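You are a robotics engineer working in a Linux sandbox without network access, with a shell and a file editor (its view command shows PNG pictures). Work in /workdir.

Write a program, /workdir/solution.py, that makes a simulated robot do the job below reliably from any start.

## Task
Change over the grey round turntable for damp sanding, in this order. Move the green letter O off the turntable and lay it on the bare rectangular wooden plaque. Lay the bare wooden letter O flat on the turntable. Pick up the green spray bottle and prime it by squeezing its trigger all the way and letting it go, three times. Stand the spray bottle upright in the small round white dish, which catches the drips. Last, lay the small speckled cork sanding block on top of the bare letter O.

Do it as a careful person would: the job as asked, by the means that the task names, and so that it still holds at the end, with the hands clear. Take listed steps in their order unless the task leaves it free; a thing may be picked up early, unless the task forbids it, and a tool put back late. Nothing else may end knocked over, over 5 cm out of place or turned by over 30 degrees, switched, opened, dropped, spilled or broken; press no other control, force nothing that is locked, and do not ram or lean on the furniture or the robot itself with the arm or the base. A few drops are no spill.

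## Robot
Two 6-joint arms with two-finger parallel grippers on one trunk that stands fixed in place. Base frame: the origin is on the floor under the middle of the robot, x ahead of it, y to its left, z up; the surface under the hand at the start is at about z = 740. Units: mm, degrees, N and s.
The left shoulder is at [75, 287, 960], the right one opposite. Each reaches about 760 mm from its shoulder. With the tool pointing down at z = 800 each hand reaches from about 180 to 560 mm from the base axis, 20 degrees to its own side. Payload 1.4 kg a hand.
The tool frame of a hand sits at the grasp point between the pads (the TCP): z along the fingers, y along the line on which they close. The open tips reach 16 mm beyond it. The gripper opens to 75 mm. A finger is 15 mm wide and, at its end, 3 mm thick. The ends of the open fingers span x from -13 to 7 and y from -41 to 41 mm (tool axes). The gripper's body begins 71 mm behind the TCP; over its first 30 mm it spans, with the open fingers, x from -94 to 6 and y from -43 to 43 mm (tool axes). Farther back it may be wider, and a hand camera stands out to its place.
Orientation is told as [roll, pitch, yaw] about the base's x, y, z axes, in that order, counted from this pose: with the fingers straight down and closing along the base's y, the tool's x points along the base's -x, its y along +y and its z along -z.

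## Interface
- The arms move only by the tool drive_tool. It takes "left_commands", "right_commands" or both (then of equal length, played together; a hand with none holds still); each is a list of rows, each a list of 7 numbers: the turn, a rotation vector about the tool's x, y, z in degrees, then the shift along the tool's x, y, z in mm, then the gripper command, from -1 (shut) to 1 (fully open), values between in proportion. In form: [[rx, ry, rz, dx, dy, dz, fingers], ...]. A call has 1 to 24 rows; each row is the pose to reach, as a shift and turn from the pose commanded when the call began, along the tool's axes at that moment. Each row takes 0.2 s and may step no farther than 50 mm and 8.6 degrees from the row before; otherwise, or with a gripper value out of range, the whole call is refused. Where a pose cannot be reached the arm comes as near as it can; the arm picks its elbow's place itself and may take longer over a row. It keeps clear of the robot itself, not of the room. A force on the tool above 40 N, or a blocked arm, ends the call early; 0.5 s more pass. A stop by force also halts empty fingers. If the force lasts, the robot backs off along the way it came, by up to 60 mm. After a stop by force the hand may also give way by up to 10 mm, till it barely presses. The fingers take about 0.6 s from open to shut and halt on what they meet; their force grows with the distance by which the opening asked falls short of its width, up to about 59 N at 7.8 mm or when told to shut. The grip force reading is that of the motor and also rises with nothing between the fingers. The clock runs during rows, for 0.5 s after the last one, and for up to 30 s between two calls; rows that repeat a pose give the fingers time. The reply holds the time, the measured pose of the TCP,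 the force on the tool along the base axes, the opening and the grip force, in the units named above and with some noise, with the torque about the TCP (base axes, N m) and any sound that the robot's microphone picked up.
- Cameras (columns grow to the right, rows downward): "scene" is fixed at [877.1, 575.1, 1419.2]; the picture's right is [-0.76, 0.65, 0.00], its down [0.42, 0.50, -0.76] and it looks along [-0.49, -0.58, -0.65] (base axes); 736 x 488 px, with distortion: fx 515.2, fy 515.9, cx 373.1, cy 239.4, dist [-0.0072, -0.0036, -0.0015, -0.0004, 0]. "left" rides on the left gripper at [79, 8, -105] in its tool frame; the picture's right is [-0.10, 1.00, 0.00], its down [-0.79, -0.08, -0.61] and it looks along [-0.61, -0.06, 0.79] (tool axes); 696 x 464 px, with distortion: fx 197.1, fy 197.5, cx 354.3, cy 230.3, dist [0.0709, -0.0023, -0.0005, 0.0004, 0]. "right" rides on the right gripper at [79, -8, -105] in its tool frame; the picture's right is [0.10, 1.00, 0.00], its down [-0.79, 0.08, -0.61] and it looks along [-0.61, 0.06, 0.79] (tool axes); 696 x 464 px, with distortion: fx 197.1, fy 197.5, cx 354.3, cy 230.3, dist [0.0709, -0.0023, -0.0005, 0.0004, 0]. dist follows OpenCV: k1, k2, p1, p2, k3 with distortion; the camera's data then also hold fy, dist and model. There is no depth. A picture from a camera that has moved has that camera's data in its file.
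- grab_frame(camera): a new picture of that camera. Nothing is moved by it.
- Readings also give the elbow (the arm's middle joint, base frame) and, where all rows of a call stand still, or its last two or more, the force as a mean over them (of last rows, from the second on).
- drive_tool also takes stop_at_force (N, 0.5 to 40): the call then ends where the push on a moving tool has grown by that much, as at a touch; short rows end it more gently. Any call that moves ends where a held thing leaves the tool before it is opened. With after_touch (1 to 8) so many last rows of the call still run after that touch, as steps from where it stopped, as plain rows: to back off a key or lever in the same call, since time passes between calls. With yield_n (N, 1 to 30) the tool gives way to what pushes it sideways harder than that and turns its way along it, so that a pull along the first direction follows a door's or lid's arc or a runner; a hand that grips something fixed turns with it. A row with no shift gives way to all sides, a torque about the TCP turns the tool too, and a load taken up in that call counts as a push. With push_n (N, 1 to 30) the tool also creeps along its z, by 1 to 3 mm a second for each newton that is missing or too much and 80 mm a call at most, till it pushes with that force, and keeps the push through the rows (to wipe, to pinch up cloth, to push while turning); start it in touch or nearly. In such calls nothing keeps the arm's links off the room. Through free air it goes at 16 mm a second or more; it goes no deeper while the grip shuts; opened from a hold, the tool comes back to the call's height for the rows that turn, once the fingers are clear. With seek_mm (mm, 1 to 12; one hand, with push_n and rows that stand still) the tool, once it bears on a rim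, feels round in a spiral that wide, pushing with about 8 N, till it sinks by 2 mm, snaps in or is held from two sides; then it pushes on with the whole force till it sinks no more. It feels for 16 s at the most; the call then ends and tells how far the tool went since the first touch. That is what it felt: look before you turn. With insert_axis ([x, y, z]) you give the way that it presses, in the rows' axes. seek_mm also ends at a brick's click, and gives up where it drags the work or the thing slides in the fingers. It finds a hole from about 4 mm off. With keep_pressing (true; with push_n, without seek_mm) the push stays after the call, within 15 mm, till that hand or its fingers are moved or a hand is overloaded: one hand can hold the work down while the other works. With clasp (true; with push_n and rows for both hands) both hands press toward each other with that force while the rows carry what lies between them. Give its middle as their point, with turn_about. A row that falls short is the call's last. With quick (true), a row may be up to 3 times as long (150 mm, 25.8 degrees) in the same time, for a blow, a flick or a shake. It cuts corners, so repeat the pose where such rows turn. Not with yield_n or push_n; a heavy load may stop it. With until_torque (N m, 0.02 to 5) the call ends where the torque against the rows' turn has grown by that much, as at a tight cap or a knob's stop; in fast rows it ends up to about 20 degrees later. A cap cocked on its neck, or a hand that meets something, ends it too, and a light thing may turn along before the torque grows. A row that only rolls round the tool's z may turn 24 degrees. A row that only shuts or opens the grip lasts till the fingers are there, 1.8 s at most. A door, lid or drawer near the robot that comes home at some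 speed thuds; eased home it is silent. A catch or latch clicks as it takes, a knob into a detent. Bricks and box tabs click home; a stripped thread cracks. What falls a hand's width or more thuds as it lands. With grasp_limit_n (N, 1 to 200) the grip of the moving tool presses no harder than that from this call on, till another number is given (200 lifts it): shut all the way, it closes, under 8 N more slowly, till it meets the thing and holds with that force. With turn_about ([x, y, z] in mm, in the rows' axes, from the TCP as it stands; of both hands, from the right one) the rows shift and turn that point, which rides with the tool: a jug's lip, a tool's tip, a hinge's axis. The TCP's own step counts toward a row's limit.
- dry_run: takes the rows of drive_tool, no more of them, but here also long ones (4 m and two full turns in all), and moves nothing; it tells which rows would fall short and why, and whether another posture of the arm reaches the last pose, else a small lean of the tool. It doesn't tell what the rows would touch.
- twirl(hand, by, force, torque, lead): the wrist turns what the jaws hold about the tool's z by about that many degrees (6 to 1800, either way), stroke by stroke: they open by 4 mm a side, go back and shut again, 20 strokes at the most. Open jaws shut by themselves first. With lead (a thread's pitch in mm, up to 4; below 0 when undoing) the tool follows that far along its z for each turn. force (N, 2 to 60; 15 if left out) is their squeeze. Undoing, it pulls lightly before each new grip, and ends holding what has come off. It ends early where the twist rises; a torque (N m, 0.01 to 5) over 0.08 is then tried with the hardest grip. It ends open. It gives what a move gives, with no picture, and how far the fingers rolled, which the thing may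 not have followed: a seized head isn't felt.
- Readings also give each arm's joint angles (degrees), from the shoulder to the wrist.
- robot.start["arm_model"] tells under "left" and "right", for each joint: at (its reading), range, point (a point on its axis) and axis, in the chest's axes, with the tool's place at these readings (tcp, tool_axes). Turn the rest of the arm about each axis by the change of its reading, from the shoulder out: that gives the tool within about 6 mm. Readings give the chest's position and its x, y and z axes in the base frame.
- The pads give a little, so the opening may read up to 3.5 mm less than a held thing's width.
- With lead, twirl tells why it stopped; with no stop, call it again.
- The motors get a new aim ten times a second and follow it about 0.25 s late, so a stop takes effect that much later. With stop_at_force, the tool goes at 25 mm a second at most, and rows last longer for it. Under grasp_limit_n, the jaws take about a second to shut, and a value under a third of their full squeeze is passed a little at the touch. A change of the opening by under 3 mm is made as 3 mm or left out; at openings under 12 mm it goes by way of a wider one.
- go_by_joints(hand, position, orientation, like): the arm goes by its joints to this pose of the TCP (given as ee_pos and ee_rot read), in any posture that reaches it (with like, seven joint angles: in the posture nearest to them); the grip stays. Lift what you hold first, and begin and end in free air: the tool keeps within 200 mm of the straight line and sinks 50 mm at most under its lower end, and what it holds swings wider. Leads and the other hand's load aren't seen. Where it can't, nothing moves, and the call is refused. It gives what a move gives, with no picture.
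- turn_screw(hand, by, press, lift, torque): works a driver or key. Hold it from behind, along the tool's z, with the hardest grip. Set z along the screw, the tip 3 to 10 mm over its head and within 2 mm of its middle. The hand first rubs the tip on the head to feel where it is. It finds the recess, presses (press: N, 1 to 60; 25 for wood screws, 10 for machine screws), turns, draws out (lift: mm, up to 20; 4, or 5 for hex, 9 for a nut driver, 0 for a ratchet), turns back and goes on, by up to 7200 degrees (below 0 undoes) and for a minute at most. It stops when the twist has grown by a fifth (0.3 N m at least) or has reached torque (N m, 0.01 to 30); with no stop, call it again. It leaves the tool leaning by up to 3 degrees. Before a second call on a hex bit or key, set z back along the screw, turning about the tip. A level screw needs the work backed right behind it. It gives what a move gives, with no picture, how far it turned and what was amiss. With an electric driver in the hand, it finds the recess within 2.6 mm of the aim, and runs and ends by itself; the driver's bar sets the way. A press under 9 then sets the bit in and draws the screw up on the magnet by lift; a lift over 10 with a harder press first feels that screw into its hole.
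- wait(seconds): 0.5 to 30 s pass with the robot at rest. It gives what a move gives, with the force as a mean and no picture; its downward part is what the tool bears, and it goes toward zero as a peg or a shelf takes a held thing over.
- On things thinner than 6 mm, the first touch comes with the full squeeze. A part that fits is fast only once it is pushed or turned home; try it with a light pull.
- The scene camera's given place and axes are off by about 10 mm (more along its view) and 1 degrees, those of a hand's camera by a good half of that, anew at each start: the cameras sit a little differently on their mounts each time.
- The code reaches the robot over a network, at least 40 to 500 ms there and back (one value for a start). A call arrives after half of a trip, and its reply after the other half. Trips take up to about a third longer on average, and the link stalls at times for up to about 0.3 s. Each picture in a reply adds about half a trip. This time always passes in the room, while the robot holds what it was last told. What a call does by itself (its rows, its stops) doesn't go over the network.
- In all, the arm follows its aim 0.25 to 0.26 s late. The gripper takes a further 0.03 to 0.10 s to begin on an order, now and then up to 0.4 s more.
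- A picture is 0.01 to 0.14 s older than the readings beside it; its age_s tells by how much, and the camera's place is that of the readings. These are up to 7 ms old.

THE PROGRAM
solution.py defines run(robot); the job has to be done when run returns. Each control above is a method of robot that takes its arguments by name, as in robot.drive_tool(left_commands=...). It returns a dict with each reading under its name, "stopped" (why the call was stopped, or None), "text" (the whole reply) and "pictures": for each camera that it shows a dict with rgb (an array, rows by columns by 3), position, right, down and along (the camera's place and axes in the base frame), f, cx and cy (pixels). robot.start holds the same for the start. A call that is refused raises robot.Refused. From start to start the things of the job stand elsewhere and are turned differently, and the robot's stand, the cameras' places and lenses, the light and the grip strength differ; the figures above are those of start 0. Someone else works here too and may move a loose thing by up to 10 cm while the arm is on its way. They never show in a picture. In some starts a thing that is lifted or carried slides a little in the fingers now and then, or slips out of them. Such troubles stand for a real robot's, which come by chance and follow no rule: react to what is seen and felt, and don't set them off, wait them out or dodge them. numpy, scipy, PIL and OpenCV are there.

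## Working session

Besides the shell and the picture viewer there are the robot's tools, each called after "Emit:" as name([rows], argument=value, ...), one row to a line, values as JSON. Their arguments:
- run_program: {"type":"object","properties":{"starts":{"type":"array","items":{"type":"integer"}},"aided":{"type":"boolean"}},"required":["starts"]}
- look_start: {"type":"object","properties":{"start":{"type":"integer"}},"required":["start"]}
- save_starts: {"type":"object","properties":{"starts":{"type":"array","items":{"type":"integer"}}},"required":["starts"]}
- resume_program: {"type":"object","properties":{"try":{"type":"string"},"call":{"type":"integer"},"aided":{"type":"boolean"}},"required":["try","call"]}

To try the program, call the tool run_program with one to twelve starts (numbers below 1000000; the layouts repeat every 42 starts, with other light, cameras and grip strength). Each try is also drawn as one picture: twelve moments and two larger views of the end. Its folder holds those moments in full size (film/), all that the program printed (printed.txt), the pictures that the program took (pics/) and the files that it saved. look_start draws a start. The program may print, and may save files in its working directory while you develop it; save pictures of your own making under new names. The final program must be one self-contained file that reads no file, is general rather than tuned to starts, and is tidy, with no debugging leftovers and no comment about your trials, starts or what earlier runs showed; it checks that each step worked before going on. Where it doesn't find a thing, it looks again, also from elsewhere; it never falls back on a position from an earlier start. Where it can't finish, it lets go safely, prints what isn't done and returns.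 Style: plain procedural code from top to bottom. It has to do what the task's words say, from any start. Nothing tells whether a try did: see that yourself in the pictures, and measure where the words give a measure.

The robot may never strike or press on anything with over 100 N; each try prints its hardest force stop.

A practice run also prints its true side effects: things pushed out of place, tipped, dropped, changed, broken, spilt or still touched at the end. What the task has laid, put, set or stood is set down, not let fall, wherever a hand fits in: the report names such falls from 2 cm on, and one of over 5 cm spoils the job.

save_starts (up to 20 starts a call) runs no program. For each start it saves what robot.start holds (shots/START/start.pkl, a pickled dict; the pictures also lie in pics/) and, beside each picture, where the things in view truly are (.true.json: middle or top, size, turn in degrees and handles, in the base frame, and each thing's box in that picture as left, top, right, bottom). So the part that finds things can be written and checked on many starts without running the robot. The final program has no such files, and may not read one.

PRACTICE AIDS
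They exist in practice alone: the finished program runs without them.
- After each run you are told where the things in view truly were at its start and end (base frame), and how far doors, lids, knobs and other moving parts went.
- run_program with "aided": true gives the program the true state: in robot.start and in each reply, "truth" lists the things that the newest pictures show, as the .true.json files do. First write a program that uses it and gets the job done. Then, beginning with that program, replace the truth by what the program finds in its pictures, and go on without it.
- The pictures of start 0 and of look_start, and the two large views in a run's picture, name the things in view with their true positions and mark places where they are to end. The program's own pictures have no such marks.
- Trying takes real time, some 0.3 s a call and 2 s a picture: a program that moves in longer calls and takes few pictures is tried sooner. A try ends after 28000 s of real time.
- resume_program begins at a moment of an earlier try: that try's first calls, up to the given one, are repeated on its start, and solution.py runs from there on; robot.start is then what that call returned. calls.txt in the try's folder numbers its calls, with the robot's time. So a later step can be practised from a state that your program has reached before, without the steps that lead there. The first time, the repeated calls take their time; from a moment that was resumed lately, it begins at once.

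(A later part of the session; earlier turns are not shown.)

```bash
cd /workdir; cat src/b_*.py; sed -n 1,230p src/c_*.py
```

```text
# ---------------------------------------------------------------- what is believed
# The filter's state: the twist of the scene camera; for each arm the offsets of its six joints,
# the shift of its base and the twist of its camera; and a twist for each thing.

SLOT = {"scene": slice(0, 6), "left": slice(6, 21), "right": slice(21, 36)}
SLOT.update({name: slice(36 + 6 * k, 42 + 6 * k) for k, name in enumerate(THINGS)})
STATES = 36 + 6 * len(THINGS)
SCENE_DOUBT = [8, 8, 15, 0.9, 0.9, 0.9]
ARM_DOUBT = [0.4, 0.4, 0.7, 3.5, 1.2, 2, 6, 4, 3, 4, 4, 6, 0.5, 0.5, 0.5]
ARM_DRIFT = [0.07, 0.07, 0.07, 0.17, 0.15, 0.17, 0.6, 0.6, 0.6, 0, 0, 0, 0, 0, 0]
RESTING = [10, 10, 0.5, 0.3, 0.3, 8]
LEANING = [5, 5, 1, 4, 4, 8]
TOPPLED = [8, 8, 3, 6, 6, 8]
REST_DRIFT = [0.4, 0.4, 0, 0, 0, 0.3]
GRIPPED = [5, 2, 5, 3, 5, 3]
GRIP_DRIFT = [1, 0.3, 1, 0.5, 1.5, 0.5]


def first_belief():
    """Nothing found yet. A wrist that reads wrongly in pitch still has its fingertips near their reading."""
    spread = np.diag(np.r_[SCENE_DOUBT, ARM_DOUBT, ARM_DOUBT, np.ones(STATES - 36)])
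    for hand in SIDE:
        first = SLOT[hand].start
        spread[first + 6, first + 3] = 240 * np.radians(ARM_DOUBT[3])
    return {"error": np.zeros(STATES), "cov": spread @ spread.T, "place": {}, "holder": {}}


def with_thing(belief, name, place, doubt, holder=None):
    """The belief with a thing put anew: on its own, or in the tool frame of the hand that holds it."""
    cov, slot = belief["cov"].copy(), SLOT[name]
    cov[slot], cov[:, slot] = 0, 0
    cov[slot, slot] = np.diag(np.square(doubt))
    return {"error": belief["error"], "cov": cov, "place": {**belief["place"], name: place},
            "holder": {**belief["holder"], name: holder}}


def doubt_at_rest(name, T):
    """How closely a guessed place holds. A bottle may lean, unless it stands on the table."""
    if name != "bottle" or T[2, 3] < TABLE + 5:
        return RESTING
    return TOPPLED if lean_of(T) > 45 else LEANING


def without(belief, name):
    return {**belief, **{key: {k: v for k, v in belief[key].items() if k != name} for key in ("place", "holder")}}


def nudged(belief, step):
    """The belief moved by one step of the state, or by many side by side."""
    places = {}
    for name, T in belief["place"].items():
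        pivot = np.zeros(3) if belief["holder"][name] else T[:3, 3]
        places[name] = pose(pivot) @ twist(step[..., SLOT[name]]) @ pose(-pivot) @ T
    return {**belief, "error": belief["error"] + step, "place": places}


def true_arm(belief, hand, angles):
    """Where the tool and the joints truly are at these joint readings."""
    error = belief["error"][..., SLOT[hand]]
    T, joints = forward(hand, angles + error[..., :6])
    return pose(error[..., 6:9]) @ T, joints + error[..., None, 6:9]


def readings_for(belief, hand, T):
    """The joint readings that put the tool truly at a pose, and the margin to the arm's limits."""
    error = belief["error"][SLOT[hand]]
    angles, stretch = backward(hand, pose(-error[6:9]) @ T)
    angles = angles - error[:6]
    return angles, np.minimum(stretch / 1.5, np.minimum(angles - JOINT_LOW, JOINT_HIGH - angles).min(-1))


def tool_pose(moment, hand, belief=None):
    """Where a tool is in the world as it is now, or as it was when a picture was taken."""
    return true_arm(belief or moment["belief"], hand, moment["angles"][hand])[0]


def thing_pose(moment, name, belief=None):
    belief = belief or moment["belief"]
    holder = belief["holder"][name]
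    return tool_pose(moment, holder, belief) @ belief["place"][name] if holder else belief["place"][name]


def camera_pose(view, belief):
    camera = view["camera"]
    mount = twist(belief["error"][..., SLOT[camera]][..., -6:])
    if camera == "scene":
        return view["pose"] @ mount
    return tool_pose(view, camera, belief) @ view["mount"] @ mount


def held(world, hand):
    return next((name for name, holder in world["belief"]["holder"].items() if holder == hand), None)


def by_the_neck(world, hand):
    """Whether a hand holds the bottle below its head."""
    return held(world, hand) == "bottle" and inv(world["belief"]["place"]["bottle"])[2, 3] < 175


def finger_solids(T, width):
    return [("finger", T @ pose([0, width / 2, 0])), ("thumb", T @ pose([0, -width / 2, 0]))]


def arm_solids(belief, hand, angles, width):
    """One arm as (shape, pose) pairs, its camera last."""
    T, joints = true_arm(belief, hand, angles)
    solids = [("shoulder", pose(joints[0]))]
    for shape, a, b in zip(("upper arm", "forearm", "wrist", "motor"), joints, joints[1:]):
        solids.append((shape, pose(a, Rotation.align_vectors(b - a, UP)[0].as_matrix())))
    return solids + finger_solids(T, width) + [("palm", T), ("camera", T)]


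def all_solids(view, belief):
    """Everything known that can stand in a camera's way."""
    solids = [("stand", np.eye(4))] + [(name, thing_pose(view, name, belief)) for name in belief["place"]]
    for hand in SIDE:
        arm = arm_solids(belief, hand, view["angles"][hand], view["width"][hand])
        solids += arm[:-1] if hand == view["camera"] else arm
    return solids


def lies_over(name, T, points):
    """Which points lie over the top of a thing in some pose."""
    return side_distance(SHAPES[name][0]["rows"][-1:], apply(inv(T), points)) < 0


def ground(belief, name, points):
    """The height at which a thing would rest with its middle over each point."""
    height = np.full(points.shape[:-1], TABLE)
    for other in CARRIERS.get(name, ()):
        if other in belief["place"] and not belief["holder"][other]:
            T = belief["place"][other]
            height = np.where(lies_over(other, T, points), np.maximum(height, T[2, 3] + TOPS[other]), height)
    return height


# ---------------------------------------------------------------- pictures

def colour_maps(image):
    """How well each pixel suits each of the colours that the shapes name, from 0 to 1."""
    hue, rich, value = cv2.split(cv2.cvtColor(image, cv2.COLOR_RGB2HSV))
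    glare = ramp(value, 0.8, 0.95)
    warm = ramp(hue, 14, 20) * ramp(hue - 14 * glare, 56, 48)
    tan = warm * ramp(rich, 0.15, 0.25) * ramp(value, 0.15, 0.27)
    light = image.mean(2)
    speckle = cv2.blur(np.abs(light - cv2.medianBlur(light, 5)) / (light + 0.1), (5, 5))
    maps = {"tan": tan, "cork": tan * (0.2 + 0.8 * ramp(speckle, 0.006, 0.012)),
            "orange": warm * ramp(rich, 0.45, 0.6) * ramp(value, 0.2, 0.3),
            "mint": ramp(hue, 105, 125) * ramp(hue, 190, 175) * ramp(rich, 0.1, 0.2) * ramp(value, 0.14, 0.25),
            "green": ramp(hue, 90, 105) * ramp(hue, 160, 150) * ramp(rich, 0.1, 0.4) * ramp(value, 0.08, 0.14)}
    maps = {colour: np.maximum(suits, 0.4 * glare * ramp(rich, 0.45, 0.3)) for colour, suits in maps.items()}
    return {**maps, "white": ramp(rich, 0.3, 0.2) * ramp(value, 0.3, 0.6), "bright": ramp(value, 0.22, 0.45),
            "dark": ramp(value, 0.55, 0.4) * ramp(rich * value, 0.12, 0.07)}


def picture_pose(picture):
    axes = np.array([picture["right"], picture["down"], picture["along"]], float).T
    return pose(picture["position"], Rotation.from_matrix(axes).as_matrix())


def prepare(world, camera, picture):
    """A view: a picture with its colour maps, its lens and the arms' readings at its time."""
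    image = cv2.GaussianBlur(np.float32(picture["rgb"]) / 255, (0, 0), 0.6)
    colours = {colour: np.uint8(255 * suits + 0.5) for colour, suits in colour_maps(image).items()}
    if "block" in world["dropped"]:  # it may have come down with its smooth side up
        colours["cork"] = colours["tan"]
    T, mount = picture_pose(picture), world["mount"].get(camera)
    if camera in SIDE:
        world["angles"][camera] = backward(camera, T @ inv(mount))[0]
    return {"camera": camera, "image": image, "colours": colours, "pose": T, "mount": mount,
            "angles": dict(world["angles"]), "width": dict(world["width"]),
            "focal": np.array([picture["f"], picture.get("fy", picture["f"])]),
            "centre": np.array([picture["cx"], picture["cy"]]), "lens": picture.get("dist", np.zeros(5))}


def project(view, points):
    """The pixels of points given in the camera's frame."""
    x, y = (np.clip(points[..., k] / np.maximum(points[..., 2], 1), -3, 3) for k in (0, 1))
    k1, k2, p1, p2, k3 = view["lens"]
    r = x * x + y * y
    gain = 1 + r * (k1 + r * (k2 + r * k3))
    bent = [x * gain + 2 * p1 * x * y + p2 * (r + 2 * x * x), y * gain + p1 * (r + 2 * y * y) + 2 * p2 * x * y]
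    return np.stack(bent, -1) * view["focal"] + view["centre"]


def in_frame(view, pixels):
    return ((pixels > 3) & (pixels < np.array(view["image"].shape[1::-1]) - 4)).all(-1)


def sample(image, pixels):
    return cv2.remap(image, np.float32(pixels), None, cv2.INTER_LINEAR, borderMode=cv2.BORDER_REPLICATE)


def suiting(view, colour, pixels):
    return np.float32(sample(view["colours"][colour], pixels)) / 255


def sample_colours(view, colours, pixels):
    """For each row of pixels, how well they suit that row's colour."""
    values = np.zeros(pixels.shape[:2], np.float32)
    for colour in set(colours):
        values[colours == colour] = suiting(view, colour, pixels[colours == colour])
    return values


def outline(shape, eye):
    """The edges that a shape shows to an eye: points, outward normals, whether it is a crease, colour."""
    found = []
    for piece in SHAPES[shape]:
        for points, normals in piece["skins"]:
            facing = (normals * (eye - points)).sum(-1)
            both = np.concatenate([points, normals, facing[..., None]], -1)
            for a, b in ((both, np.roll(both, 1, 1)), (both[:-1], both[1:])):
                flips = a[..., 6] * b[..., 6] < 0
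                a, b = a[flips], b[flips]
                rim = a + (b - a) * a[:, 6:] / (a[:, 6:] - b[:, 6:])
                found.append((rim[:, :3], rim[:, 3:6], np.zeros(len(rim), bool), np.full(len(rim), piece["colour"])))
            for ring, up in ((0, -1), (-1, 1)):
                lid, side = up * (eye[2] - points[ring, :, 2]), facing[ring]
                crease, shown = (lid > 0) & (side > 0), (lid > 0) | (side > 0)
                out = np.abs(lid)[:, None] * normals[ring] + np.outer(np.where(crease, -side, abs(side)), up * UP)
                found.append((points[ring][shown], out[shown], crease[shown], np.full(shown.sum(), piece["colour"])))
    points, normals, crease, colour = (np.concatenate(column) for column in zip(*found))
    return points, unit(normals), crease, colour


def expected_edges(belief, view, names):
    """The visible edges of some shapes in a picture, and how their pixels change with the state."""
    nearby = nudged(belief, np.vstack([np.zeros(STATES), 0.01 * np.eye(STATES)]))
    cameras = camera_pose(view, nearby)
    poses = {name: thing_pose(view, name, nearby) for name in names if name in belief["place"]}
    if view["camera"] in SIDE:
        fingers = finger_solids(tool_pose(view, view["camera"], nearby), view["width"][view["camera"]])
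        poses.update({name: T for name, T in fingers if name in names})
    solids = all_solids(view, belief)
    columns = []
    for name, T in poses.items():
        seen_as = inv(cameras) @ T
        points, normals, crease, colour = outline(name, inv(seen_as[0])[:3, 3])
        keep = in_frame(view, project(view, apply(seen_as[0], points))) & ~(crease & (colour == "dark"))
        keep[keep] = ~hidden(solids, apply(T[0], points[keep]), cameras[0, :3, 3])
        if keep.sum() < 15:
            continue
        spots = apply(seen_as, points[keep])
        pixels = project(view, spots)
        away = norm(spots[0], axis=1)
        along = project(view, spots[0] + np.cross(spots[0] / away[:, None], normals[keep] @ seen_as[0, :3, :3].T))
        across = (along - pixels[0])[:, ::-1] * [1, -1]
        scale = norm(across, axis=1) + 1e-9
        columns.append((np.full(keep.sum(), name), pixels[0], across / scale[:, None], crease[keep], colour[keep],
                        np.moveaxis(pixels[1:] - pixels[0], 0, -1) / 0.01, view["focal"][0] / spots[0, :, 2],
                        np.full(keep.sum(), keep.mean())))
    keys = "name", "pixel", "normal", "crease", "colour", "slope", "scale", "share"
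    return dict(zip(keys, map(np.concatenate, zip(*columns))))


def match_edges(view, edges, pixels, reach):
    """Along each edge's normal, the offset of the best edge in the picture and how good that is."""
    steps = np.arange(-np.ceil(reach) - 3.5, np.ceil(reach) + 3.6, 0.5)
    line = pixels[:, None] + steps[:, None] * edges["normal"][:, None]
    shades, suits = sample(view["image"], line), sample_colours(view, edges["colour"], line)
    jump = norm(shades[:, 7:-5] - shades[:, 5:-7], axis=-1)
    contrast = jump / (jump + 0.02 + 0.03 * norm(shades[:, 6:-6], axis=-1))
    inner = (suits[:, :-12] + suits[:, 2:-10] + suits[:, 3:-9]) / 3
    outer = (suits[:, 12:] + suits[:, 10:-2] + suits[:, 9:-3]) / 3
    quality = contrast * (0.15 + 0.85 * inner) * np.where(edges["crease"][:, None], 0.6 * outer, 1 - 0.5 * outer)
    quality = quality[:, 1:-1] * (jump[:, 1:-1] >= jump[:, 2:]) * (jump[:, 1:-1] >= jump[:, :-2])
    steps, rows = steps[7:-7], np.arange(len(pixels))
    best = (quality * np.exp(-0.5 * (steps / reach) ** 2)).argmax(1)
    a, b, c = (jump[rows, best + k] for k in range(3))
    return steps[best] + 0.5 * np.clip(0.5 * (a - c) / np.minimum(a - 2 * b + c, -1e-6), -0.5, 0.5), quality[rows, best]


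def rim_score(view, colours, inner, outer):
    """For many tries side by side, how well pixels just inside and outside an outline suit it."""
    jump = norm(sample(view["image"], inner) - sample(view["image"], outer), axis=-1)
    inside, outside = sample_colours(view, colours, inner), sample_colours(view, colours, outer)
    return (jump / (jump + 0.12) * (0.1 + 0.9 * inside) * (1 - 0.6 * outside) * in_frame(view, inner)).mean(0)


def rough_step(view, edges, cov):
    """Where the belief is vague, a step of the state that brings the outlines onto their colours."""
    rng = np.random.default_rng(0)
    rim = np.flatnonzero(~edges["crease"])
    rim = rim[::1 + len(rim) // 400]
    root = np.linalg.cholesky(cov + 1e-9 * np.eye(STATES))
    _, size, ways = np.linalg.svd(edges["slope"][rim].reshape(-1, STATES) @ root, full_matrices=False)
    ways = root @ ways[size > 1.5 * np.sqrt(len(rim))].T
    if not ways.size:
        return np.zeros(STATES)
    moves = edges["slope"][rim] @ ways
    middle, spread = np.zeros(ways.shape[1]), np.full(ways.shape[1], 1.4)
    for gap in (8, 6, 4, 3, 2.5):
        tries = middle + spread * rng.standard_normal((400, len(middle)))
        pixels = edges["pixel"][rim, None] + np.swapaxes(moves @ tries.T, 1, 2)
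        aside = gap * edges["normal"][rim, None]
        score = rim_score(view, edges["colour"][rim], pixels - aside, pixels + aside) - 0.002 * (tries ** 2).sum(1)
        best = tries[np.argsort(-score)[:20]]
        middle, spread = best.mean(0), 1.2 * best.std(0)
    return ways @ middle


def fit(belief, view, names, rough=True):
    """The belief updated by the edges of some shapes, and for each the quality and the visible share."""
    known = inv(belief["cov"])
    step, information, marks = np.zeros(STATES), known, {}
    for reaches in ((), (8, 5, 4), (3, 2, 2))[not rough:]:
        edges = expected_edges(nudged(belief, step), view, names)
        if not edges:
            return belief, {}
        if not reaches:
            step = rough_step(view, edges, belief["cov"])
            continue
        slope = np.einsum("nk,nks->ns", edges["normal"], edges["slope"])
        _, owner, counts = np.unique(edges["name"], return_inverse=True, return_counts=True)
        trust = 20 / np.maximum(counts, 80)[owner] / (0.3 ** 2 + (0.6 * edges["scale"]) ** 2)
        slack = np.maximum(1, 0.8 * edges["scale"])
        origin = step
        for reach in reaches:
            offset, quality = match_edges(view, edges, edges["pixel"] + edges["slope"] @ (step - origin), reach + 1)
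            wanted = offset + slope @ step
            for _ in range(3):
                miss = (wanted - slope @ step) / slack
                weight = trust * quality / (1 + (miss / (0.35 * reach)) ** 2)
                information = known + slope.T @ (weight[:, None] * slope)
                step = np.linalg.solve(information, slope.T @ (weight * wanted))
        agrees = quality * ramp(np.abs(wanted - slope @ step) / slack, 1.6, 0.6)
        for name in set(edges["name"]):
            own = edges["name"] == name
            marks[name] = agrees[own].sum() / np.where(edges["crease"][own], 0.6, 1).sum(), edges["share"][own][0]
    return {**nudged(belief, step), "cov": inv(information)}, marks


# ---------------------------------------------------------------- finding things

CELL, TILE = 5.0, 12
FIELD = pose([-120, -840, 0])[:3, 3] + CELL * np.moveaxis(np.mgrid[:18 * TILE, :28 * TILE, :1][..., 0], 0, -1)
HEADINGS = {"turntable": [0], "dish": [0], "bottle": range(0, 360, 30),
            **dict.fromkeys(["green O", "bare O", "plaque", "block"], range(0, 180, 12))}
STANCES = {name: pose([0, 0, 0], turn("z", headings)) for name, headings in HEADINGS.items()}
FALLEN = pose([0, 0, 24], turn("xz", list(product((90, -90), range(0, 360, 10))))) @ pose([0, 0, -80])
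SURE = {"turntable": 0.38, "green O": 0.42, "bottle": 0.33, "bare O": 0.47, "dish": 0.46, "plaque": 0.48, "block": 0.48}
LIKELY = 0.55  # the part of such a merit that bears out a place where a thing is expected
COARSEST = 4.0  # mm a pixel, beyond which a picture is not searched


def charted(chart, points):
    """What a map of the field says at some points."""
    cell = np.clip(np.rint((points[..., :2] - FIELD[0, 0, :2]) / CELL), 0, np.array(chart.shape) - 1).astype(int)
    return chart[cell[..., 0], cell[..., 1]]


def candidates(belief, view, name, stances, near):
    """The poses, tile by tile over the table, at which a thing's outline in one of some stances suits a picture."""
    camera = camera_pose(view, belief)
    spots = FIELD + ground(belief, name, FIELD)[..., None] * UP
    body = SHAPES[name][0]
    middle = spots + apply(stances[0], (body["low"] + body["high"])[None] / 2) * UP
    pixels = project(view, apply(inv(camera), middle))
    suits = cv2.blur(suiting(view, body["colour"], pixels) * in_frame(view, pixels), (13, 13))
    others = [(other, T) for other, T in belief["place"].items()
              if not belief["holder"][other] and name not in CARRIERS.get(other, ())]
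    allowed = (suits > 0.25) & (distance(others, spots + 25 * UP) > 8)
    allowed &= norm(spots - camera[:3, 3], axis=-1) < COARSEST * view["focal"][0]
```

```bash
cd /workdir; sed -n 230,430p src/c_*.py; cat dev/t61.py
```

```text
    allowed &= norm(spots - camera[:3, 3], axis=-1) < COARSEST * view["focal"][0]
    if near is not None:
        allowed &= norm(FIELD[..., :2] - near[:2], axis=-1) < 170 + norm(stances[0, :3, 3])
    tiles = np.c_[np.argwhere(allowed) // TILE, spots[allowed][:, 2]]
    found = []
    for tile in np.unique(tiles, axis=0):
        places = spots[allowed][(tiles == tile).all(1)]
        for spun in stances:
            points, normals, crease, colour = outline(name, apply(inv(spun), camera[None, :3, 3] - places.mean(0))[0])
            rim = np.flatnonzero(~crease)
            rim = rim[::1 + len(rim) // 80]
            sides = [apply(spun, points[rim] + side * normals[rim])[:, None] + places for side in (-4, 4)]
            score = rim_score(view, colour[rim], *(project(view, apply(inv(camera), side)) for side in sides))
            found.append((score.max(), pose(places[score.argmax()]) @ spun))
    chosen = []
    for _, T in sorted(found, key=lambda item: -item[0])[:60]:
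        if all(np.max(np.divide(apart(T, other), (15, 20))) > 1 for other in chosen):
            chosen.append(T)
    return chosen[:7]


def face_points(name):
    """Points all over the face that tells a thing: its top, or the bottle's shoulder."""
    body = SHAPES[name][0]
    if name == "bottle":
        points = body["skins"][0][0].reshape(-1, 3)
        return points[(points[:, 2] > 85) & (points[:, 2] < 135)]
    points = (FIELD[:45, :45] - FIELD[22, 22]).reshape(-1, 3) + body["high"][2] * UP
    return points[part_distance(body, points - 4.5 * UP) < -4]


FACES = {name: face_points(name) for name in THINGS}


def face_evidence(belief, view, name):
    """How much of a thing's face has its colour in a picture, from 0 to 1."""
    camera, T = camera_pose(view, belief), thing_pose(view, name, belief)
    points = apply(T, FACES[name])
    pixels = project(view, apply(inv(camera), points))
    pixels = pixels[in_frame(view, pixels) & ~hidden(all_solids(view, belief), points, camera[:3, 3])][None]
    above = np.array([thing_pose(view, other, belief)[:3, 3] - T[:3, 3] for other in belief["place"]])
    shaded = ((norm(above[:, :2], axis=1) < 70) & (above[:, 2] > 5)).any()
    if pixels.shape[1] < 20 or (shaded and name in ("plaque", "dish")):
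        return 0.7
    suits = ramp(np.mean(suiting(view, SHAPES[name][0]["colour"], pixels) > 0.35), 0.45, 0.9)
    if name == "plaque":
        shades = sample(view["image"], pixels)[0]
        usual = np.median(shades, 0)
        suits *= ramp(np.mean(norm(shades - usual, axis=1) < 0.15 * norm(usual)), 0.3, 0.85)
    return suits


def judge(belief, view, name, marks):
    """How well a picture bears out a thing's place, and how well it shows that place, both from 0 to 1."""
    if name not in marks:
        return 0, 0
    quality, share = marks[name]
    coarseness = norm(camera_pose(view, belief)[:3, 3] - thing_pose(view, name, belief)[:3, 3]) / view["focal"][0]
    return (quality * ramp(share, 0, 0.35) * (0.3 + 0.7 * face_evidence(belief, view, name)),
            ramp(share, 0.15, 0.45) * ramp(coarseness, COARSEST, 0.7 * COARSEST))


def try_place(belief, view, name, T, doubt, rough=False):
    """A thing fitted to a picture from a guess: how good the fit is, and its place."""
    fitted, marks = fit(with_thing(belief, name, T, doubt, belief["holder"].get(name)), view, [name], rough)
    return judge(fitted, view, name, marks)[0], fitted["place"][name]


def search(world, belief, view, name, anywhere):
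    """The best fit of a thing where it is believed to be, else around there or all over the table."""
    found = [(0, None)]
    place = belief["place"].get(name)
    if belief["holder"].get(name):
        for droop in (0, -12, 12, -25, 25):
            found.append(try_place(belief, view, name, pose([0, 0, 0], turn("y", droop)) @ place, GRIPPED, True))
            if found[-1][0] > SURE[name] + 0.1:
                break
        return max(found, key=lambda item: item[0])
    if place is not None:
        found.append(try_place(belief, view, name, place, doubt_at_rest(name, place), True))
    near = None if anywhere or place is None else place[:3, 3]
    may_be_down = name == "bottle" and bool(world["touched"])
    for stances, enough in [(STANCES[name], SURE[name] + 0.12)] + [(FALLEN, SURE[name])] * may_be_down:
        if max(quality for quality, _ in found) < enough:
            for T in candidates(without(belief, name), view, name, stances, near):
                quality, T = try_place(belief, view, name, T, doubt_at_rest(name, T))
                found.append((quality - 0.12 * (charted(world["clutter gap"], T[:3, 3]) < 0), T))
    return max(found, key=lambda item: item[0])


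def drifted(world, view):
    """The belief grown less sure since the last picture, the more so the more an arm's posture has changed."""
    belief, drift = world["belief"], np.zeros(STATES)
    for hand in SIDE:
        moved = np.abs(view["angles"][hand] - world["last angles"][hand]).max()
        drift[SLOT[hand]] = np.multiply(ARM_DRIFT, min(3, 0.2 + moved / 25))
    for name, holder in belief["holder"].items():
        drift[SLOT[name]] = GRIP_DRIFT if holder else REST_DRIFT
    world["last angles"] = view["angles"]
    return {**belief, "cov": belief["cov"] + np.diag(drift ** 2)}


def lost(world, name):
    return world["credit"][name] < LIKELY * SURE[name]


def vouched_for(world, name):
    """Whether what has been laid on a thing is still seen there, so that the thing itself must be beneath it."""
    places = world["belief"]["place"]
    loads = [load for load in world["touched"] if name in CARRIERS[load] and not world["belief"]["holder"][load]]
    return any(lies_over(name, places[name], places[load][None, :3, 3]) and not lost(world, load) for load in loads)


def backing(belief, views, name, place):
    """The best merit that some pictures give a place of a thing, summed over the cameras."""
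    merits = [(view["camera"], try_place(belief, view, name, place, RESTING)[0]) for view in views]
    return sum(max(merit for source, merit in merits if source == camera) for camera in dict(merits))


def study(world, view, wanted=(), jury=()):
    """Updates the belief by a picture, finds anew what has moved, and returns the things recognised.

    With a jury of pictures, wanted things are sought all over the table, and it decides between rival places.
    A thing's credit is the best merit that it has had in its place, until a picture shows it missing there.
    A hand's camera sees too little of a bottle that hangs from that same hand.
    """
    belief = drifted(world, view)
    things = [name for name in THINGS if (name, belief["holder"].get(name)) != ("bottle", view["camera"])]
    fitted, marks = fit(belief, view, things + FINGERS)
    good = [name for name, (quality, _) in marks.items()
            if quality > (LIKELY * SURE[name] if name in THINGS and not belief["holder"][name] else 0.18)]
    belief = fitted if len(good) == len(marks) else fit(belief, view, good)[0]
    seen = []
    for name in things:
        quality, telling = judge(fitted, view, name, marks)
        credit = max(quality, world["credit"][name] * (1 - telling * ramp(quality / SURE[name], 0.45, 0.2)))
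        if vouched_for(world, name):
            credit = max(credit, world["credit"][name])
        elif name in wanted or (telling > 0.5 and quality < LIKELY * SURE[name]):
            better, place = search(world, belief, view, name, jury and name in wanted)
            holder, former = belief["holder"].get(name), belief["place"].get(name)
            if better <= SURE[name]:
                moved = False
            elif holder or (telling > 0.5 and apart(place, former)[0] < 50):
                moved = better > quality + (0.15 if holder else 0.08)
            else:
                moved = (credit < LIKELY * SURE[name]
                         or backing(belief, jury, name, place) > backing(belief, jury, name, former) + 0.08)
            if moved:
                doubt = GRIPPED if holder else np.multiply(doubt_at_rest(name, place), [3, 3, 1, 1, 1, 2.5])
                belief = fit(with_thing(belief, name, place, doubt, holder), view, [name], rough=False)[0]
                quality, credit, world["witnesses"][name] = better, better, set()
        if quality > LIKELY * SURE[name]:
            seen.append(name)
        if quality > SURE[name]:
            world["witnesses"][name].add(view["camera"])
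        world["credit"][name] = credit
    world["belief"] = belief
    return seen


def bare_table(belief, view):
    """The cells of the field that a picture shows as bare table."""
    camera = camera_pose(view, belief)
    points = FIELD + (TABLE + 16) * UP
    pixels = project(view, apply(inv(camera), points))
    free = in_frame(view, pixels) & (suiting(view, "dark", pixels) > 0.5)
    free &= norm(points - camera[:3, 3], axis=-1) < COARSEST * view["focal"][0]
    free[free] = ~hidden(all_solids(view, belief), points[free], camera[:3, 3])
    return free


def signed_gap(mask):
    """For each cell of the field, how far it lies outside a region."""
    mask = np.uint8(mask)
    return CELL * (cv2.distanceTransform(1 - mask, cv2.DIST_L2, 5) - cv2.distanceTransform(mask, cv2.DIST_L2, 5) - 0.5)


def hull_gap(points):
    """For each cell of the field, how far it lies outside the convex hull of some points."""
    area = np.zeros(FIELD.shape[:2], np.uint8)
    cells = np.int32((points[:, :2] - FIELD[0, 0, :2])[:, ::-1] / CELL)
    return signed_gap(cv2.fillConvexPoly(area, cv2.convexHull(cells), 1))


def chart_table(world):
    """Maps where other things may stand, and where there is surely table.

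    The table's edge runs between the robot and the job's things, so there is table among and just behind them.
    """
    clutter = ~np.any([bare_table(world["belief"], view) for view in world["views"]], 0)
    places, feet = world["belief"]["place"], []
    for name, T in places.items():
        clutter &= side_distance(SHAPES[name][0]["rows"], apply(inv(T), FIELD + (T[2, 3] + 27) * UP)) > 9
        feet += [point for point in apply(T, cloud(name, 6)) if point[2] < T[2, 3] + 1 < TABLE + 20]
    world["clutter gap"] = signed_gap(cv2.morphologyEx(np.uint8(clutter), cv2.MORPH_OPEN, np.ones((3, 3))))
    world["outside"] = hull_gap(np.array([T[:3, 3] for T in places.values()]))
    world["off table"] = hull_gap(np.vstack([feet, feet + 250 * unit(np.array(feet) * [1, 1, 0])]))
import sys; sys.path.insert(0,'dev')
from t60 import *
out=pickle.load(open('dev/w/calib0.pkl','rb'))[int(sys.argv[1])::2]
res=[]
for f,h,q,err,_,_ in out:
    v,rgb=view_of(f)
    val=v['image'].max(2); dark=v['colours']['dark']
    r={'f':f,'A':(q,err)}
    for key,(lo,hi,base) in {'B':(0.32,0.18,0.3),'C':(0.4,0.15,0.0)}.items():
        v2={**v,'colours':{**v['colours'],'dark':np.uint8(dark*(base+(1-base)*ramp(val,lo,hi)))}}
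        b,m=fit(W0['belief'],v2,FINGERS)
        r[key]=([m.get(n,(0,0))[0] for n in FINGERS],b['error'][SLOT[h]][9:])
    res.append(r)
pickle.dump(res,open(f'dev/w/calib1_{sys.argv[1]}.pkl','wb'))
```

```bash
cd /workdir; cat src/e_*.py
```

```text
# ---------------------------------------------------------------- moving

HIGH = TABLE + 275  # above every thing of the job
FRICTION = np.array([[0, 0.05, 0.42, 0.4, 0.3, 0.22],  # degrees by which each joint trails its command,
                     [0.4, 1.3, 0, 0, 0, 0]])  # and so many more for each metre of reach
LONGEST_LAG = 42  # an arm that ends its rows much farther than this from its command counts as blocked
BERTH = 22  # the robot halts an arm that comes nearer than this to the other one
SOFTNESS = np.array([0.72, 0.72, 0.72, 5.7, 5.7, 5.7])  # degrees for each N m
WEIGHTS = {"green O": (2, 15), "bare O": (2, 15), "bottle": (5.4, 70), "block": (0.5, 15)}  # N, and the middle's height


def read_pose(reply, hand):
    return pose(reply[hand + "_ee_pos"], turn("xyz", reply[hand + "_ee_rot"]) @ DOWN)


def note(world, reply):
    for hand in SIDE:
        world["angles"][hand] = backward(hand, read_pose(reply, hand))[0]
        world["width"][hand] = reply[hand + "_width"]


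def after_move(world, hand, aim, reply):
    """Notes what a move has done and tells whether all of it was in reach. Raises if it was stopped or lost a load."""
    note(world, reply)
    whole = not reply["stopped"] and "out of reach" not in reply["text"]
    world["aim"][hand] = aim if whole else read_pose(reply, hand)
    world["parked"].discard(hand)
    check_hold(world)
    if reply["stopped"]:
        raise RuntimeError(f"the {hand} arm {reply['stopped']}")
    return whole


def check_hold(world):
    """Raises if a thing has left the hand that held it."""
    for hand in SIDE:
        name = held(world, hand)
        if name and world["width"][hand] < WIDTHS[name] - 8:
            count_as_put_down(world, name)
            world["dropped"].add(name)
            world["layings"][name] = 0
            raise RuntimeError(f"the {name} slipped out of the {hand} hand")


def count_as_put_down(world, name, T=None):
    """Takes a thing to rest at a pose, or else right below the hand, until a picture tells better."""
    if T is None:
        T = thing_pose(world, name)
        T = level(T, ground(world["belief"], name, T[None, :3, 3])[0])
    world["belief"] = with_thing(world["belief"], name, T, doubt_at_rest(name, T))
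    world["credit"][name] = 0


def drive(world, hand, corners):
    """Commands a hand along straight lines through some poses, as far as it gets."""
    aims = [world["aim"][hand]]
    for corner in corners:
        step = untwist(inv(aims[-1]) @ corner)
        count = 1 + int(max(norm(step[:3]) / 35, norm(step[3:]) / 6))
        aims += list(aims[-1] @ twist(np.outer(np.arange(1, count + 1) / count, step)))
    for first in range(1, len(aims), 24):
        batch = np.array(aims[first:first + 24])
        rows = [[*step[3:], *step[:3], world["opening"][hand] / 37.5 - 1]
                for step in untwist(inv(aims[first - 1]) @ batch).tolist()]
        if not after_move(world, hand, batch[-1], world["robot"].drive_tool(**{hand + "_commands": rows})):
            renew_aim(world, hand)
            return


def step_to(world, hand, aim):
    """Commands a pose close by in the base frame, and not from the last command as rows do."""
    orientation = Rotation.from_matrix(aim[:3, :3] @ DOWN).as_euler("xyz", degrees=True)
    after_move(world, hand, aim, world["robot"].go_by_joints(
        hand=hand, position=aim[:3, 3].tolist(), orientation=orientation.tolist(),
        like=np.insert(backward(hand, aim)[0], 2, 0).tolist()))


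def set_fingers(world, hand, opening):
    if opening != world["opening"][hand]:
        world["opening"][hand] = opening
        drive(world, hand, [world["aim"][hand]] * 2)


def sag(world, hand, angles):
    """By how much the joints' commands have to lead to bear what the hand holds."""
    name = held(world, hand)
    if not name:
        return 0 * angles
    weight, height = WEIGHTS[name]
    tools = forward(hand, angles[..., None, :] + np.vstack([np.zeros(6), np.degrees(0.001) * np.eye(6)]))[0]
    heights = apply(tools @ world["belief"]["place"][name], height * UP[None])[..., 0, 2]
    return weight * SOFTNESS * (heights[..., 1:] - heights[..., :1])


def within_limits(hand, angles):
    """The tool pose for joint angles that are kept inside their ranges."""
    return forward(hand, np.clip(angles, JOINT_LOW + 0.5, JOINT_HIGH - 0.5))[0]


def commands(world, hand, path, bearing=1):
    """The poses to command so that the soft joints follow a path of readings against load and friction.

    A joint that goes on the way it came keeps the lead that it has now, so that new tries close in.
    """
    now = world["angles"][hand]
    lead = backward(hand, world["aim"][hand])[0] - now - sag(world, hand, now)
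    friction = FRICTION[0] + FRICTION[1] * norm(world["aim"][hand][:2, 3] - [60, 300 * SIDE[hand]]) / 1000
    least, most = np.clip(lead, -friction - 1, -friction), np.clip(lead, friction, friction + 1)
    aims = path + bearing * sag(world, hand, path)
    for k, step in enumerate(np.diff([now, *path], axis=0)):
        lead = np.clip(lead + 10 * step, least, most)
        aims[k] += lead
    return within_limits(hand, aims)


def follow(world, hand, path):
    """Takes an arm along a path of readings: in one go, or step by step where its load makes it lag far."""
    aims = commands(world, hand, path)
    if apart(aims, forward(hand, path)[0])[0].max() < LONGEST_LAG:
        drive(world, hand, aims)
    else:
        for angles in path:
            step_to(world, hand, commands(world, hand, angles[None])[0])


def glide(world, hand, T, stride=8, easing=False):
    """Takes a tool straight to a true pose near by. With easing it hands its load over to what lies beneath."""
    now = tool_pose(world, hand)
    step = untwist(inv(now) @ T)
    count = 1 + int(max(norm(step[:3]), 3 * norm(step[3:])) / stride)
    shares = np.arange(1, count + 1)[:, None] / count
    path = readings_for(world["belief"], hand, now @ twist(shares * step))[0]
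    if easing:
        drive(world, hand, commands(world, hand, path, 1 - shares))
    else:
        follow(world, hand, path)


def feel(world, hand, T):
    """Takes a tool slowly to a pose among things, and returns how far off it stays."""
    miss = np.inf
    for _ in range(3):
        glide(world, hand, T, 4)
        miss, before = apart(tool_pose(world, hand), T)[0], miss
        if miss < 3 or miss > min(25, before - 1.5):
            break
    return miss


def path_cost(world, hand, poses, berth=BERTH):
    """For paths of read poses, what each pose costs in reach and clearance, and its smallest gap."""
    belief, name = world["belief"], held(world, hand)
    angles, stretch = backward(hand, poses)
    margin = np.minimum(stretch, np.minimum(angles - JOINT_LOW, JOINT_HIGH - angles).min(-1))
    solids, neighbour = obstacles(world), other_arm(world, hand)
    known, other, wanted = arm_gaps(world, hand, angles, world["width"][hand], solids)
    points, radii, _ = balls(belief, hand, angles, world["width"][hand])
    gaps = np.minimum(np.minimum(known, other), distance(neighbour, points, 85 + berth) - radii - berth)
    wanted = np.minimum(wanted + 22, 45)
    if name:
        load = apply(true_arm(belief, hand, angles)[0] @ belief["place"][name], LOADS[name])
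        gap = np.min([distance(solids + neighbour, load, 40), load[..., 2] - TABLE, clutter_gap(world, load)], 0)
        gaps, wanted = np.concatenate([gaps, gap.min(-1, keepdims=True)], -1), np.r_[wanted, 35]
    cost = (4 * np.maximum(0, 1 - gaps / wanted) ** 2 + np.maximum(0, -gaps)).max(-1)
    cost += 2 * np.maximum(0, 1 - margin) + 2 * ramp(stretch, 18, 0) ** 2
    cost[..., 1:] += np.maximum(0, np.abs(np.diff(angles, axis=-2)).max(-1) - 15)
    return cost, np.minimum(gaps.min(-1), margin + 5)


def route(world, hand, goal, berth):
    """A path of readings up to a goal: the joints' own way, bent round whatever is in it."""
    start = world["angles"][hand]
    ends = forward(hand, np.array([start, goal]))[0]
    shares = np.linspace(0, 1, int(np.clip(max(np.abs(goal - start).max() / 3.5, apart(*ends)[0] / 16), 9, 48)))
    direct = forward(hand, start + np.outer(shares, goal - start))[0]
    if held(world, hand):
        upward = unit(ends[0, 2, :3] + np.outer(shares, ends[1, 2, :3] - ends[0, 2, :3]))
        leaning = np.einsum("nij,nj->ni", direct[:, :3, :3], upward)
        righting = np.cross(leaning, UP) / np.sinc(np.arccos(np.clip(leaning[:, 2:], -0.99, 1)) / np.pi)
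        direct[:, :3, :3] = Rotation.from_rotvec(righting).as_matrix() @ direct[:, :3, :3]
    knots = [0, 0.14, 0.38, 0.62, 0.86, 1]
    hats = np.array([np.interp(shares, knots, np.eye(6)[k]) for k in range(1, 5)]).T
    arches = [aside * turn("z", heading)[:, 0] + height * UP for height in (0, 30, 60, 110, 170, 240)
              for aside, heading in [(0, 0)] + [(90, heading) for heading in range(0, 360, 60)]]
    bends = np.array([0.6, 1, 1, 0.6])[:, None] * np.array(arches)[:, None]
    spread = np.full((4, 3), 20 + 0.1 * apart(*ends)[0])
    for count in range(24):
        paths = pose(hats @ bends) @ direct
        cost, gaps = path_cost(world, hand, paths, berth)
        length = norm(np.diff(paths[..., :3, 3], axis=1), axis=-1).sum(1)
        dip = np.maximum(0, ends[:, 2, 3].min() - 10 - paths[..., 2, 3]).sum(1)
        order = np.argsort(cost.sum(1) + length / 100 + dip / 20)
        best, best_cost, gap = paths[order[0]], cost[order[0]], gaps[order[0]]
        if best_cost.max() < 0.3 + best_cost[[0, -1]].max() and (best_cost.mean() < 0.3 or count > 8):
            break
        elite = bends[order[:8]]
        spread = 0.7 * spread + 0.3 * elite.std(0) if count else spread
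        noise = world["dice"].standard_normal((2, 100, 4, 3))
        bends = np.concatenate([elite, elite[0] + 0.7 * spread * (noise[0] + noise[1, :, :1])])
    if gap.min() < min(2, gap[0] - 3, gap[-1] - 3):
        raise RuntimeError(f"no clear path for the {hand} arm")
    return backward(hand, best[1:])[0]


def renew_aim(world, hand):
    """Commands the pose that a hand has: rows count from the last command, which a stop leaves in doubt."""
    angles = world["angles"][hand]
    try:
        step_to(world, hand, within_limits(hand, angles + sag(world, hand, angles)))
    except world["robot"].Refused as refusal:
        print("Going on from the last command:", refusal)


def travel(world, hand, T):
    """Takes a tool through free air to a true pose."""
    for count in range(3):
        renew_aim(world, hand)
        follow(world, hand, route(world, hand, readings_for(world["belief"], hand, T)[0], BERTH + 10 * count))
        if apart(tool_pose(world, hand), T)[0] < 20:
            return
    raise RuntimeError(f"the {hand} hand did not arrive")


def lift(world, hand, height):
    """Raises a hand, first sideways if something is in the way above it. The bottle would drag its dish along."""
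    sizes = () if held(world, hand) == "bottle" and not by_the_neck(world, hand) else (12, 25, 45)
    asides = np.vstack([np.zeros((1, 3))] + [far * turn("z", np.arange(0, 360, 30))[..., 0] for far in sizes])
    rises = np.r_[8, 12, 14, 16, np.linspace(20, max(height, 20), 5)]
    shifts = asides[:, None] * np.clip((np.arange(9) - 1) / 2, 0, 1)[:, None] + np.outer(rises, UP)
    paths = pose(shifts) @ forward(hand, world["angles"][hand])[0]
    best = paths[(path_cost(world, hand, paths)[0].sum(1) + norm(asides, axis=1) / 4).argmin()]
    follow(world, hand, backward(hand, best)[0])


def unfold(world, hand):
    """Swings a tightly folded arm up and out: on its way straight up, the hand would meet the upper arm."""
    swings = np.array(list(product(range(-12, 13, 3), (-4, -10, -16), [0], (-16, -24, -32), [0], [0])))
    paths = world["angles"][hand] + swings[:, None] * np.linspace(0, 1, 10)[1:, None]
    cost = path_cost(world, hand, forward(hand, paths)[0])[0].sum(1) + np.abs(swings[:, 0]) / 20
    follow(world, hand, paths[cost.argmin()])


def park(world, hand):
    """Folds an idle arm up at its own side, where it hides least from the scene camera."""
    if hand in world["parked"] or held(world, hand):
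        return
    belief = world["belief"]
    swings = np.arange(-20, 121, 10)
    headings = SIDE[hand] * swings
    poses = pointing([60, 300 * SIDE[hand], HIGH + 35] + 270 * turn("z", headings)[..., 0], headings, 20)
    cost = posture_cost(world, hand, poses, 75, obstacles(world), 0 * UP) + np.abs(swings - 50) / 30
    eye = camera_pose(world["views"][0], belief)[:3, 3]
    points = np.concatenate([apply(T, LOADS[name][::6]) for name, T in obstacles(world)[1:]])
    for k, angles in enumerate(readings_for(belief, hand, poses)[0]):
        cost[k] += 30 * hidden(arm_solids(belief, hand, angles, 75), points, eye).mean()
    travel(world, hand, poses[cost.argmin()])
    world["parked"].add(hand)


# ---------------------------------------------------------------- looking

SPOTS = FIELD[::10, ::10].reshape(-1, 3) + (TABLE + 20) * UP


def take_picture(world, camera):
    """A view from a camera, once the arms have stopped swinging."""
    for _ in range(4):
        before = dict(world["angles"])
        note(world, world["robot"].wait(seconds=0.5))
        if max(np.abs(world["angles"][hand] - before[hand]).max() for hand in SIDE) < 0.35:
            break
    check_hold(world)
    return prepare(world, camera, world["robot"].grab_frame(camera=camera)["pictures"][camera])


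def look(world, camera, wanted=()):
    return study(world, take_picture(world, camera), wanted)


def nearness(places, radius):
    """For each spot of the table, how near it is to one of some poses, from 0 to 1."""
    return np.max([np.exp(-0.5 * (norm(SPOTS[:, :2] - T[:2, 3], axis=1) / radius) ** 2) for T in places], 0)


def best_view(world, hand, spots, interest, flank):
    """The high pose from which a hand's camera sees most of interest: its worth, and how well it sees each spot.

    A flank is a direction across which the camera is to look.
    """
    least, most = [-120, 200, 0, -50, 0], [120, 640, 50, 50, 55]
    bearing, far, height, askew, tilt = world["dice"].uniform(least, most, (1500, 5)).T
    places = [60, 300 * SIDE[hand], HIGH] + far[:, None] * turn("z", bearing)[..., 0] + np.outer(height, UP)
    poses = pointing(places, bearing + askew, tilt)
    for way in (-15, HOVER):
        poses = poses[posture_cost(world, hand, poses, 75, obstacles(world) + other_arm(world, hand), way * UP) < 0.5]
    cameras = poses @ world["mount"][hand]
    local = apply(inv(cameras), spots)
    across, down = (local[..., k] / np.maximum(local[..., 2], 1) for k in (0, 1))
    shown = (ramp(np.abs(across), 1.4, 1) * ramp(down, -1.05, -0.85) * ramp(norm(local, axis=-1), 750, 300)
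             * ramp(down - 0.5 * ramp(np.abs(across), 0.4, 1.1), 0, -0.2)
             * (1 - (unit(spots - cameras[:, None, :3, 3]) @ flank) ** 2))
    solids = obstacles(world, *(name for name in THINGS if name != "bottle")) + other_arm(world, hand)
    options = [(0, hand, None, None)]
    for k in np.argsort(-shown @ interest)[:25]:
        clear = shown[k] * ~hidden(solids, spots, cameras[k, :3, 3])
        options.append((clear @ interest, hand, poses[k], clear))
    return max(options, key=lambda option: option[0])


def go_and_see(world, hands, interest):
    """Brings a free hand to the best view of the table. Returns its picture and how well that shows each spot."""
    options = [best_view(world, hand, SPOTS, interest, 0 * UP) for hand in hands]
    _, hand, T, shown = max(options, key=lambda option: option[0])
    if T is None:
        raise RuntimeError("no place to look from")
    travel(world, hand, T)
    set_fingers(world, hand, 75)
    return take_picture(world, hand), shown


def watch_bottle(world, hand):
    """Brings the free hand to where its camera sees the bottle's broad side and the dish below it, if it can."""
    bottle = thing_pose(world, "bottle")
    spots = np.vstack([apply(bottle, LOADS["bottle"][::2]), apply(thing_pose(world, "dish"), LOADS["dish"])])
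    worth, _, T, _ = best_view(world, hand, spots, np.full(len(spots), 1 / len(spots)), bottle[:3, 0])
    if worth > 0.05:
        travel(world, hand, T)


def calibrate(world, hand):
    """Finds how a hand's camera sits, from a picture of the fingers against the room. Returns that view."""
    if tool_pose(world, hand)[2, 3] < HIGH - 45:
        set_fingers(world, hand, 20)
    if world["angles"][hand][2] > 150:
        unfold(world, hand)
    lift(world, hand, HIGH - tool_pose(world, hand)[2, 3])
    for heading in SIDE[hand] * np.array([5, 30, -15]):
        travel(world, hand, pointing([60, 300 * SIDE[hand], HIGH + 130] + 450 * turn("z", heading)[:, 0], heading, 72))
        set_fingers(world, hand, 75)
        view = take_picture(world, hand)
        belief, marks = fit(world["belief"], view, FINGERS)
        if min(marks.get(name, (0, 0))[0] for name in FINGERS) > 0.25:
            world["belief"] = belief
            return view
    raise RuntimeError(f"the {hand} camera does not show the fingers")


def survey(world):
    """Finds every thing with two cameras, and charts what else stands on the table."""
    views, unseen = world["views"], np.ones(len(SPOTS))

    def doubtful():
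        return [name for name in THINGS if len(world["witnesses"][name]) < 2]

    def examine(view):
        views.append(view)
        study(world, view, doubtful(), views)

    study(world, views[0], doubtful(), views)
    finger_views = [calibrate(world, hand) for hand in SIDE]
    for view in views[1:3]:
        study(world, view, doubtful(), views)
    for count in range(10):
        if count >= 3 and not doubtful():
            break
        places = world["belief"]["place"]
        sure = [T for name, T in places.items() if name not in doubtful()] or [pose([450, 0, TABLE])]
        interest = nearness([*places.values(), *sure], 90)
        if count and doubtful():
            interest = 0.4 * nearness(sure, 300) + 4 * nearness([places.get(name, sure[0]) for name in doubtful()], 50)
        view, shown = go_and_see(world, [list(SIDE)[count]] if count < 2 else SIDE, interest * unseen)
        unseen *= 1 - 0.85 * shown
        examine(view)
        if count >= 2:
            park(world, OTHER[view["camera"]])
            examine(take_picture(world, "scene"))
    places, world["belief"] = world["belief"]["place"], first_belief()
    for view in finger_views:
        study(world, view)
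    for name, T in places.items():
        world["belief"] = with_thing(world["belief"], name, T, RESTING)
    for view in views:
        study(world, view)
    missing = [name for name in THINGS if name not in places]
    if missing:
        raise RuntimeError("did not find the " + " nor the ".join(missing))
    chart_table(world)
    del views[1:]


def locate(world, *names):
    """Makes sure of where things are: by the scene camera, else from ever new places."""
    def missing():
        return [name for name in names if lost(world, name)]

    look(world, "scene", names)
    hands = [hand for hand in SIDE if not held(world, hand)]
    unseen = np.ones(len(SPOTS))
    for count in range(6):
        if not missing():
            return
        interest = nearness([thing_pose(world, name) for name in missing()], 70 + 50 * count)
        view, shown = go_and_see(world, hands, interest * unseen)
        unseen *= 1 - 0.7 * shown
        study(world, view, missing(), [view] * (count > 1))
        if missing() and count % 2:
            for hand in hands:
                park(world, hand)
            view = take_picture(world, "scene")
            study(world, view, missing(), [view] * (count > 1))
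    if missing():
        raise RuntimeError("lost sight of the " + " and the ".join(missing()))
```

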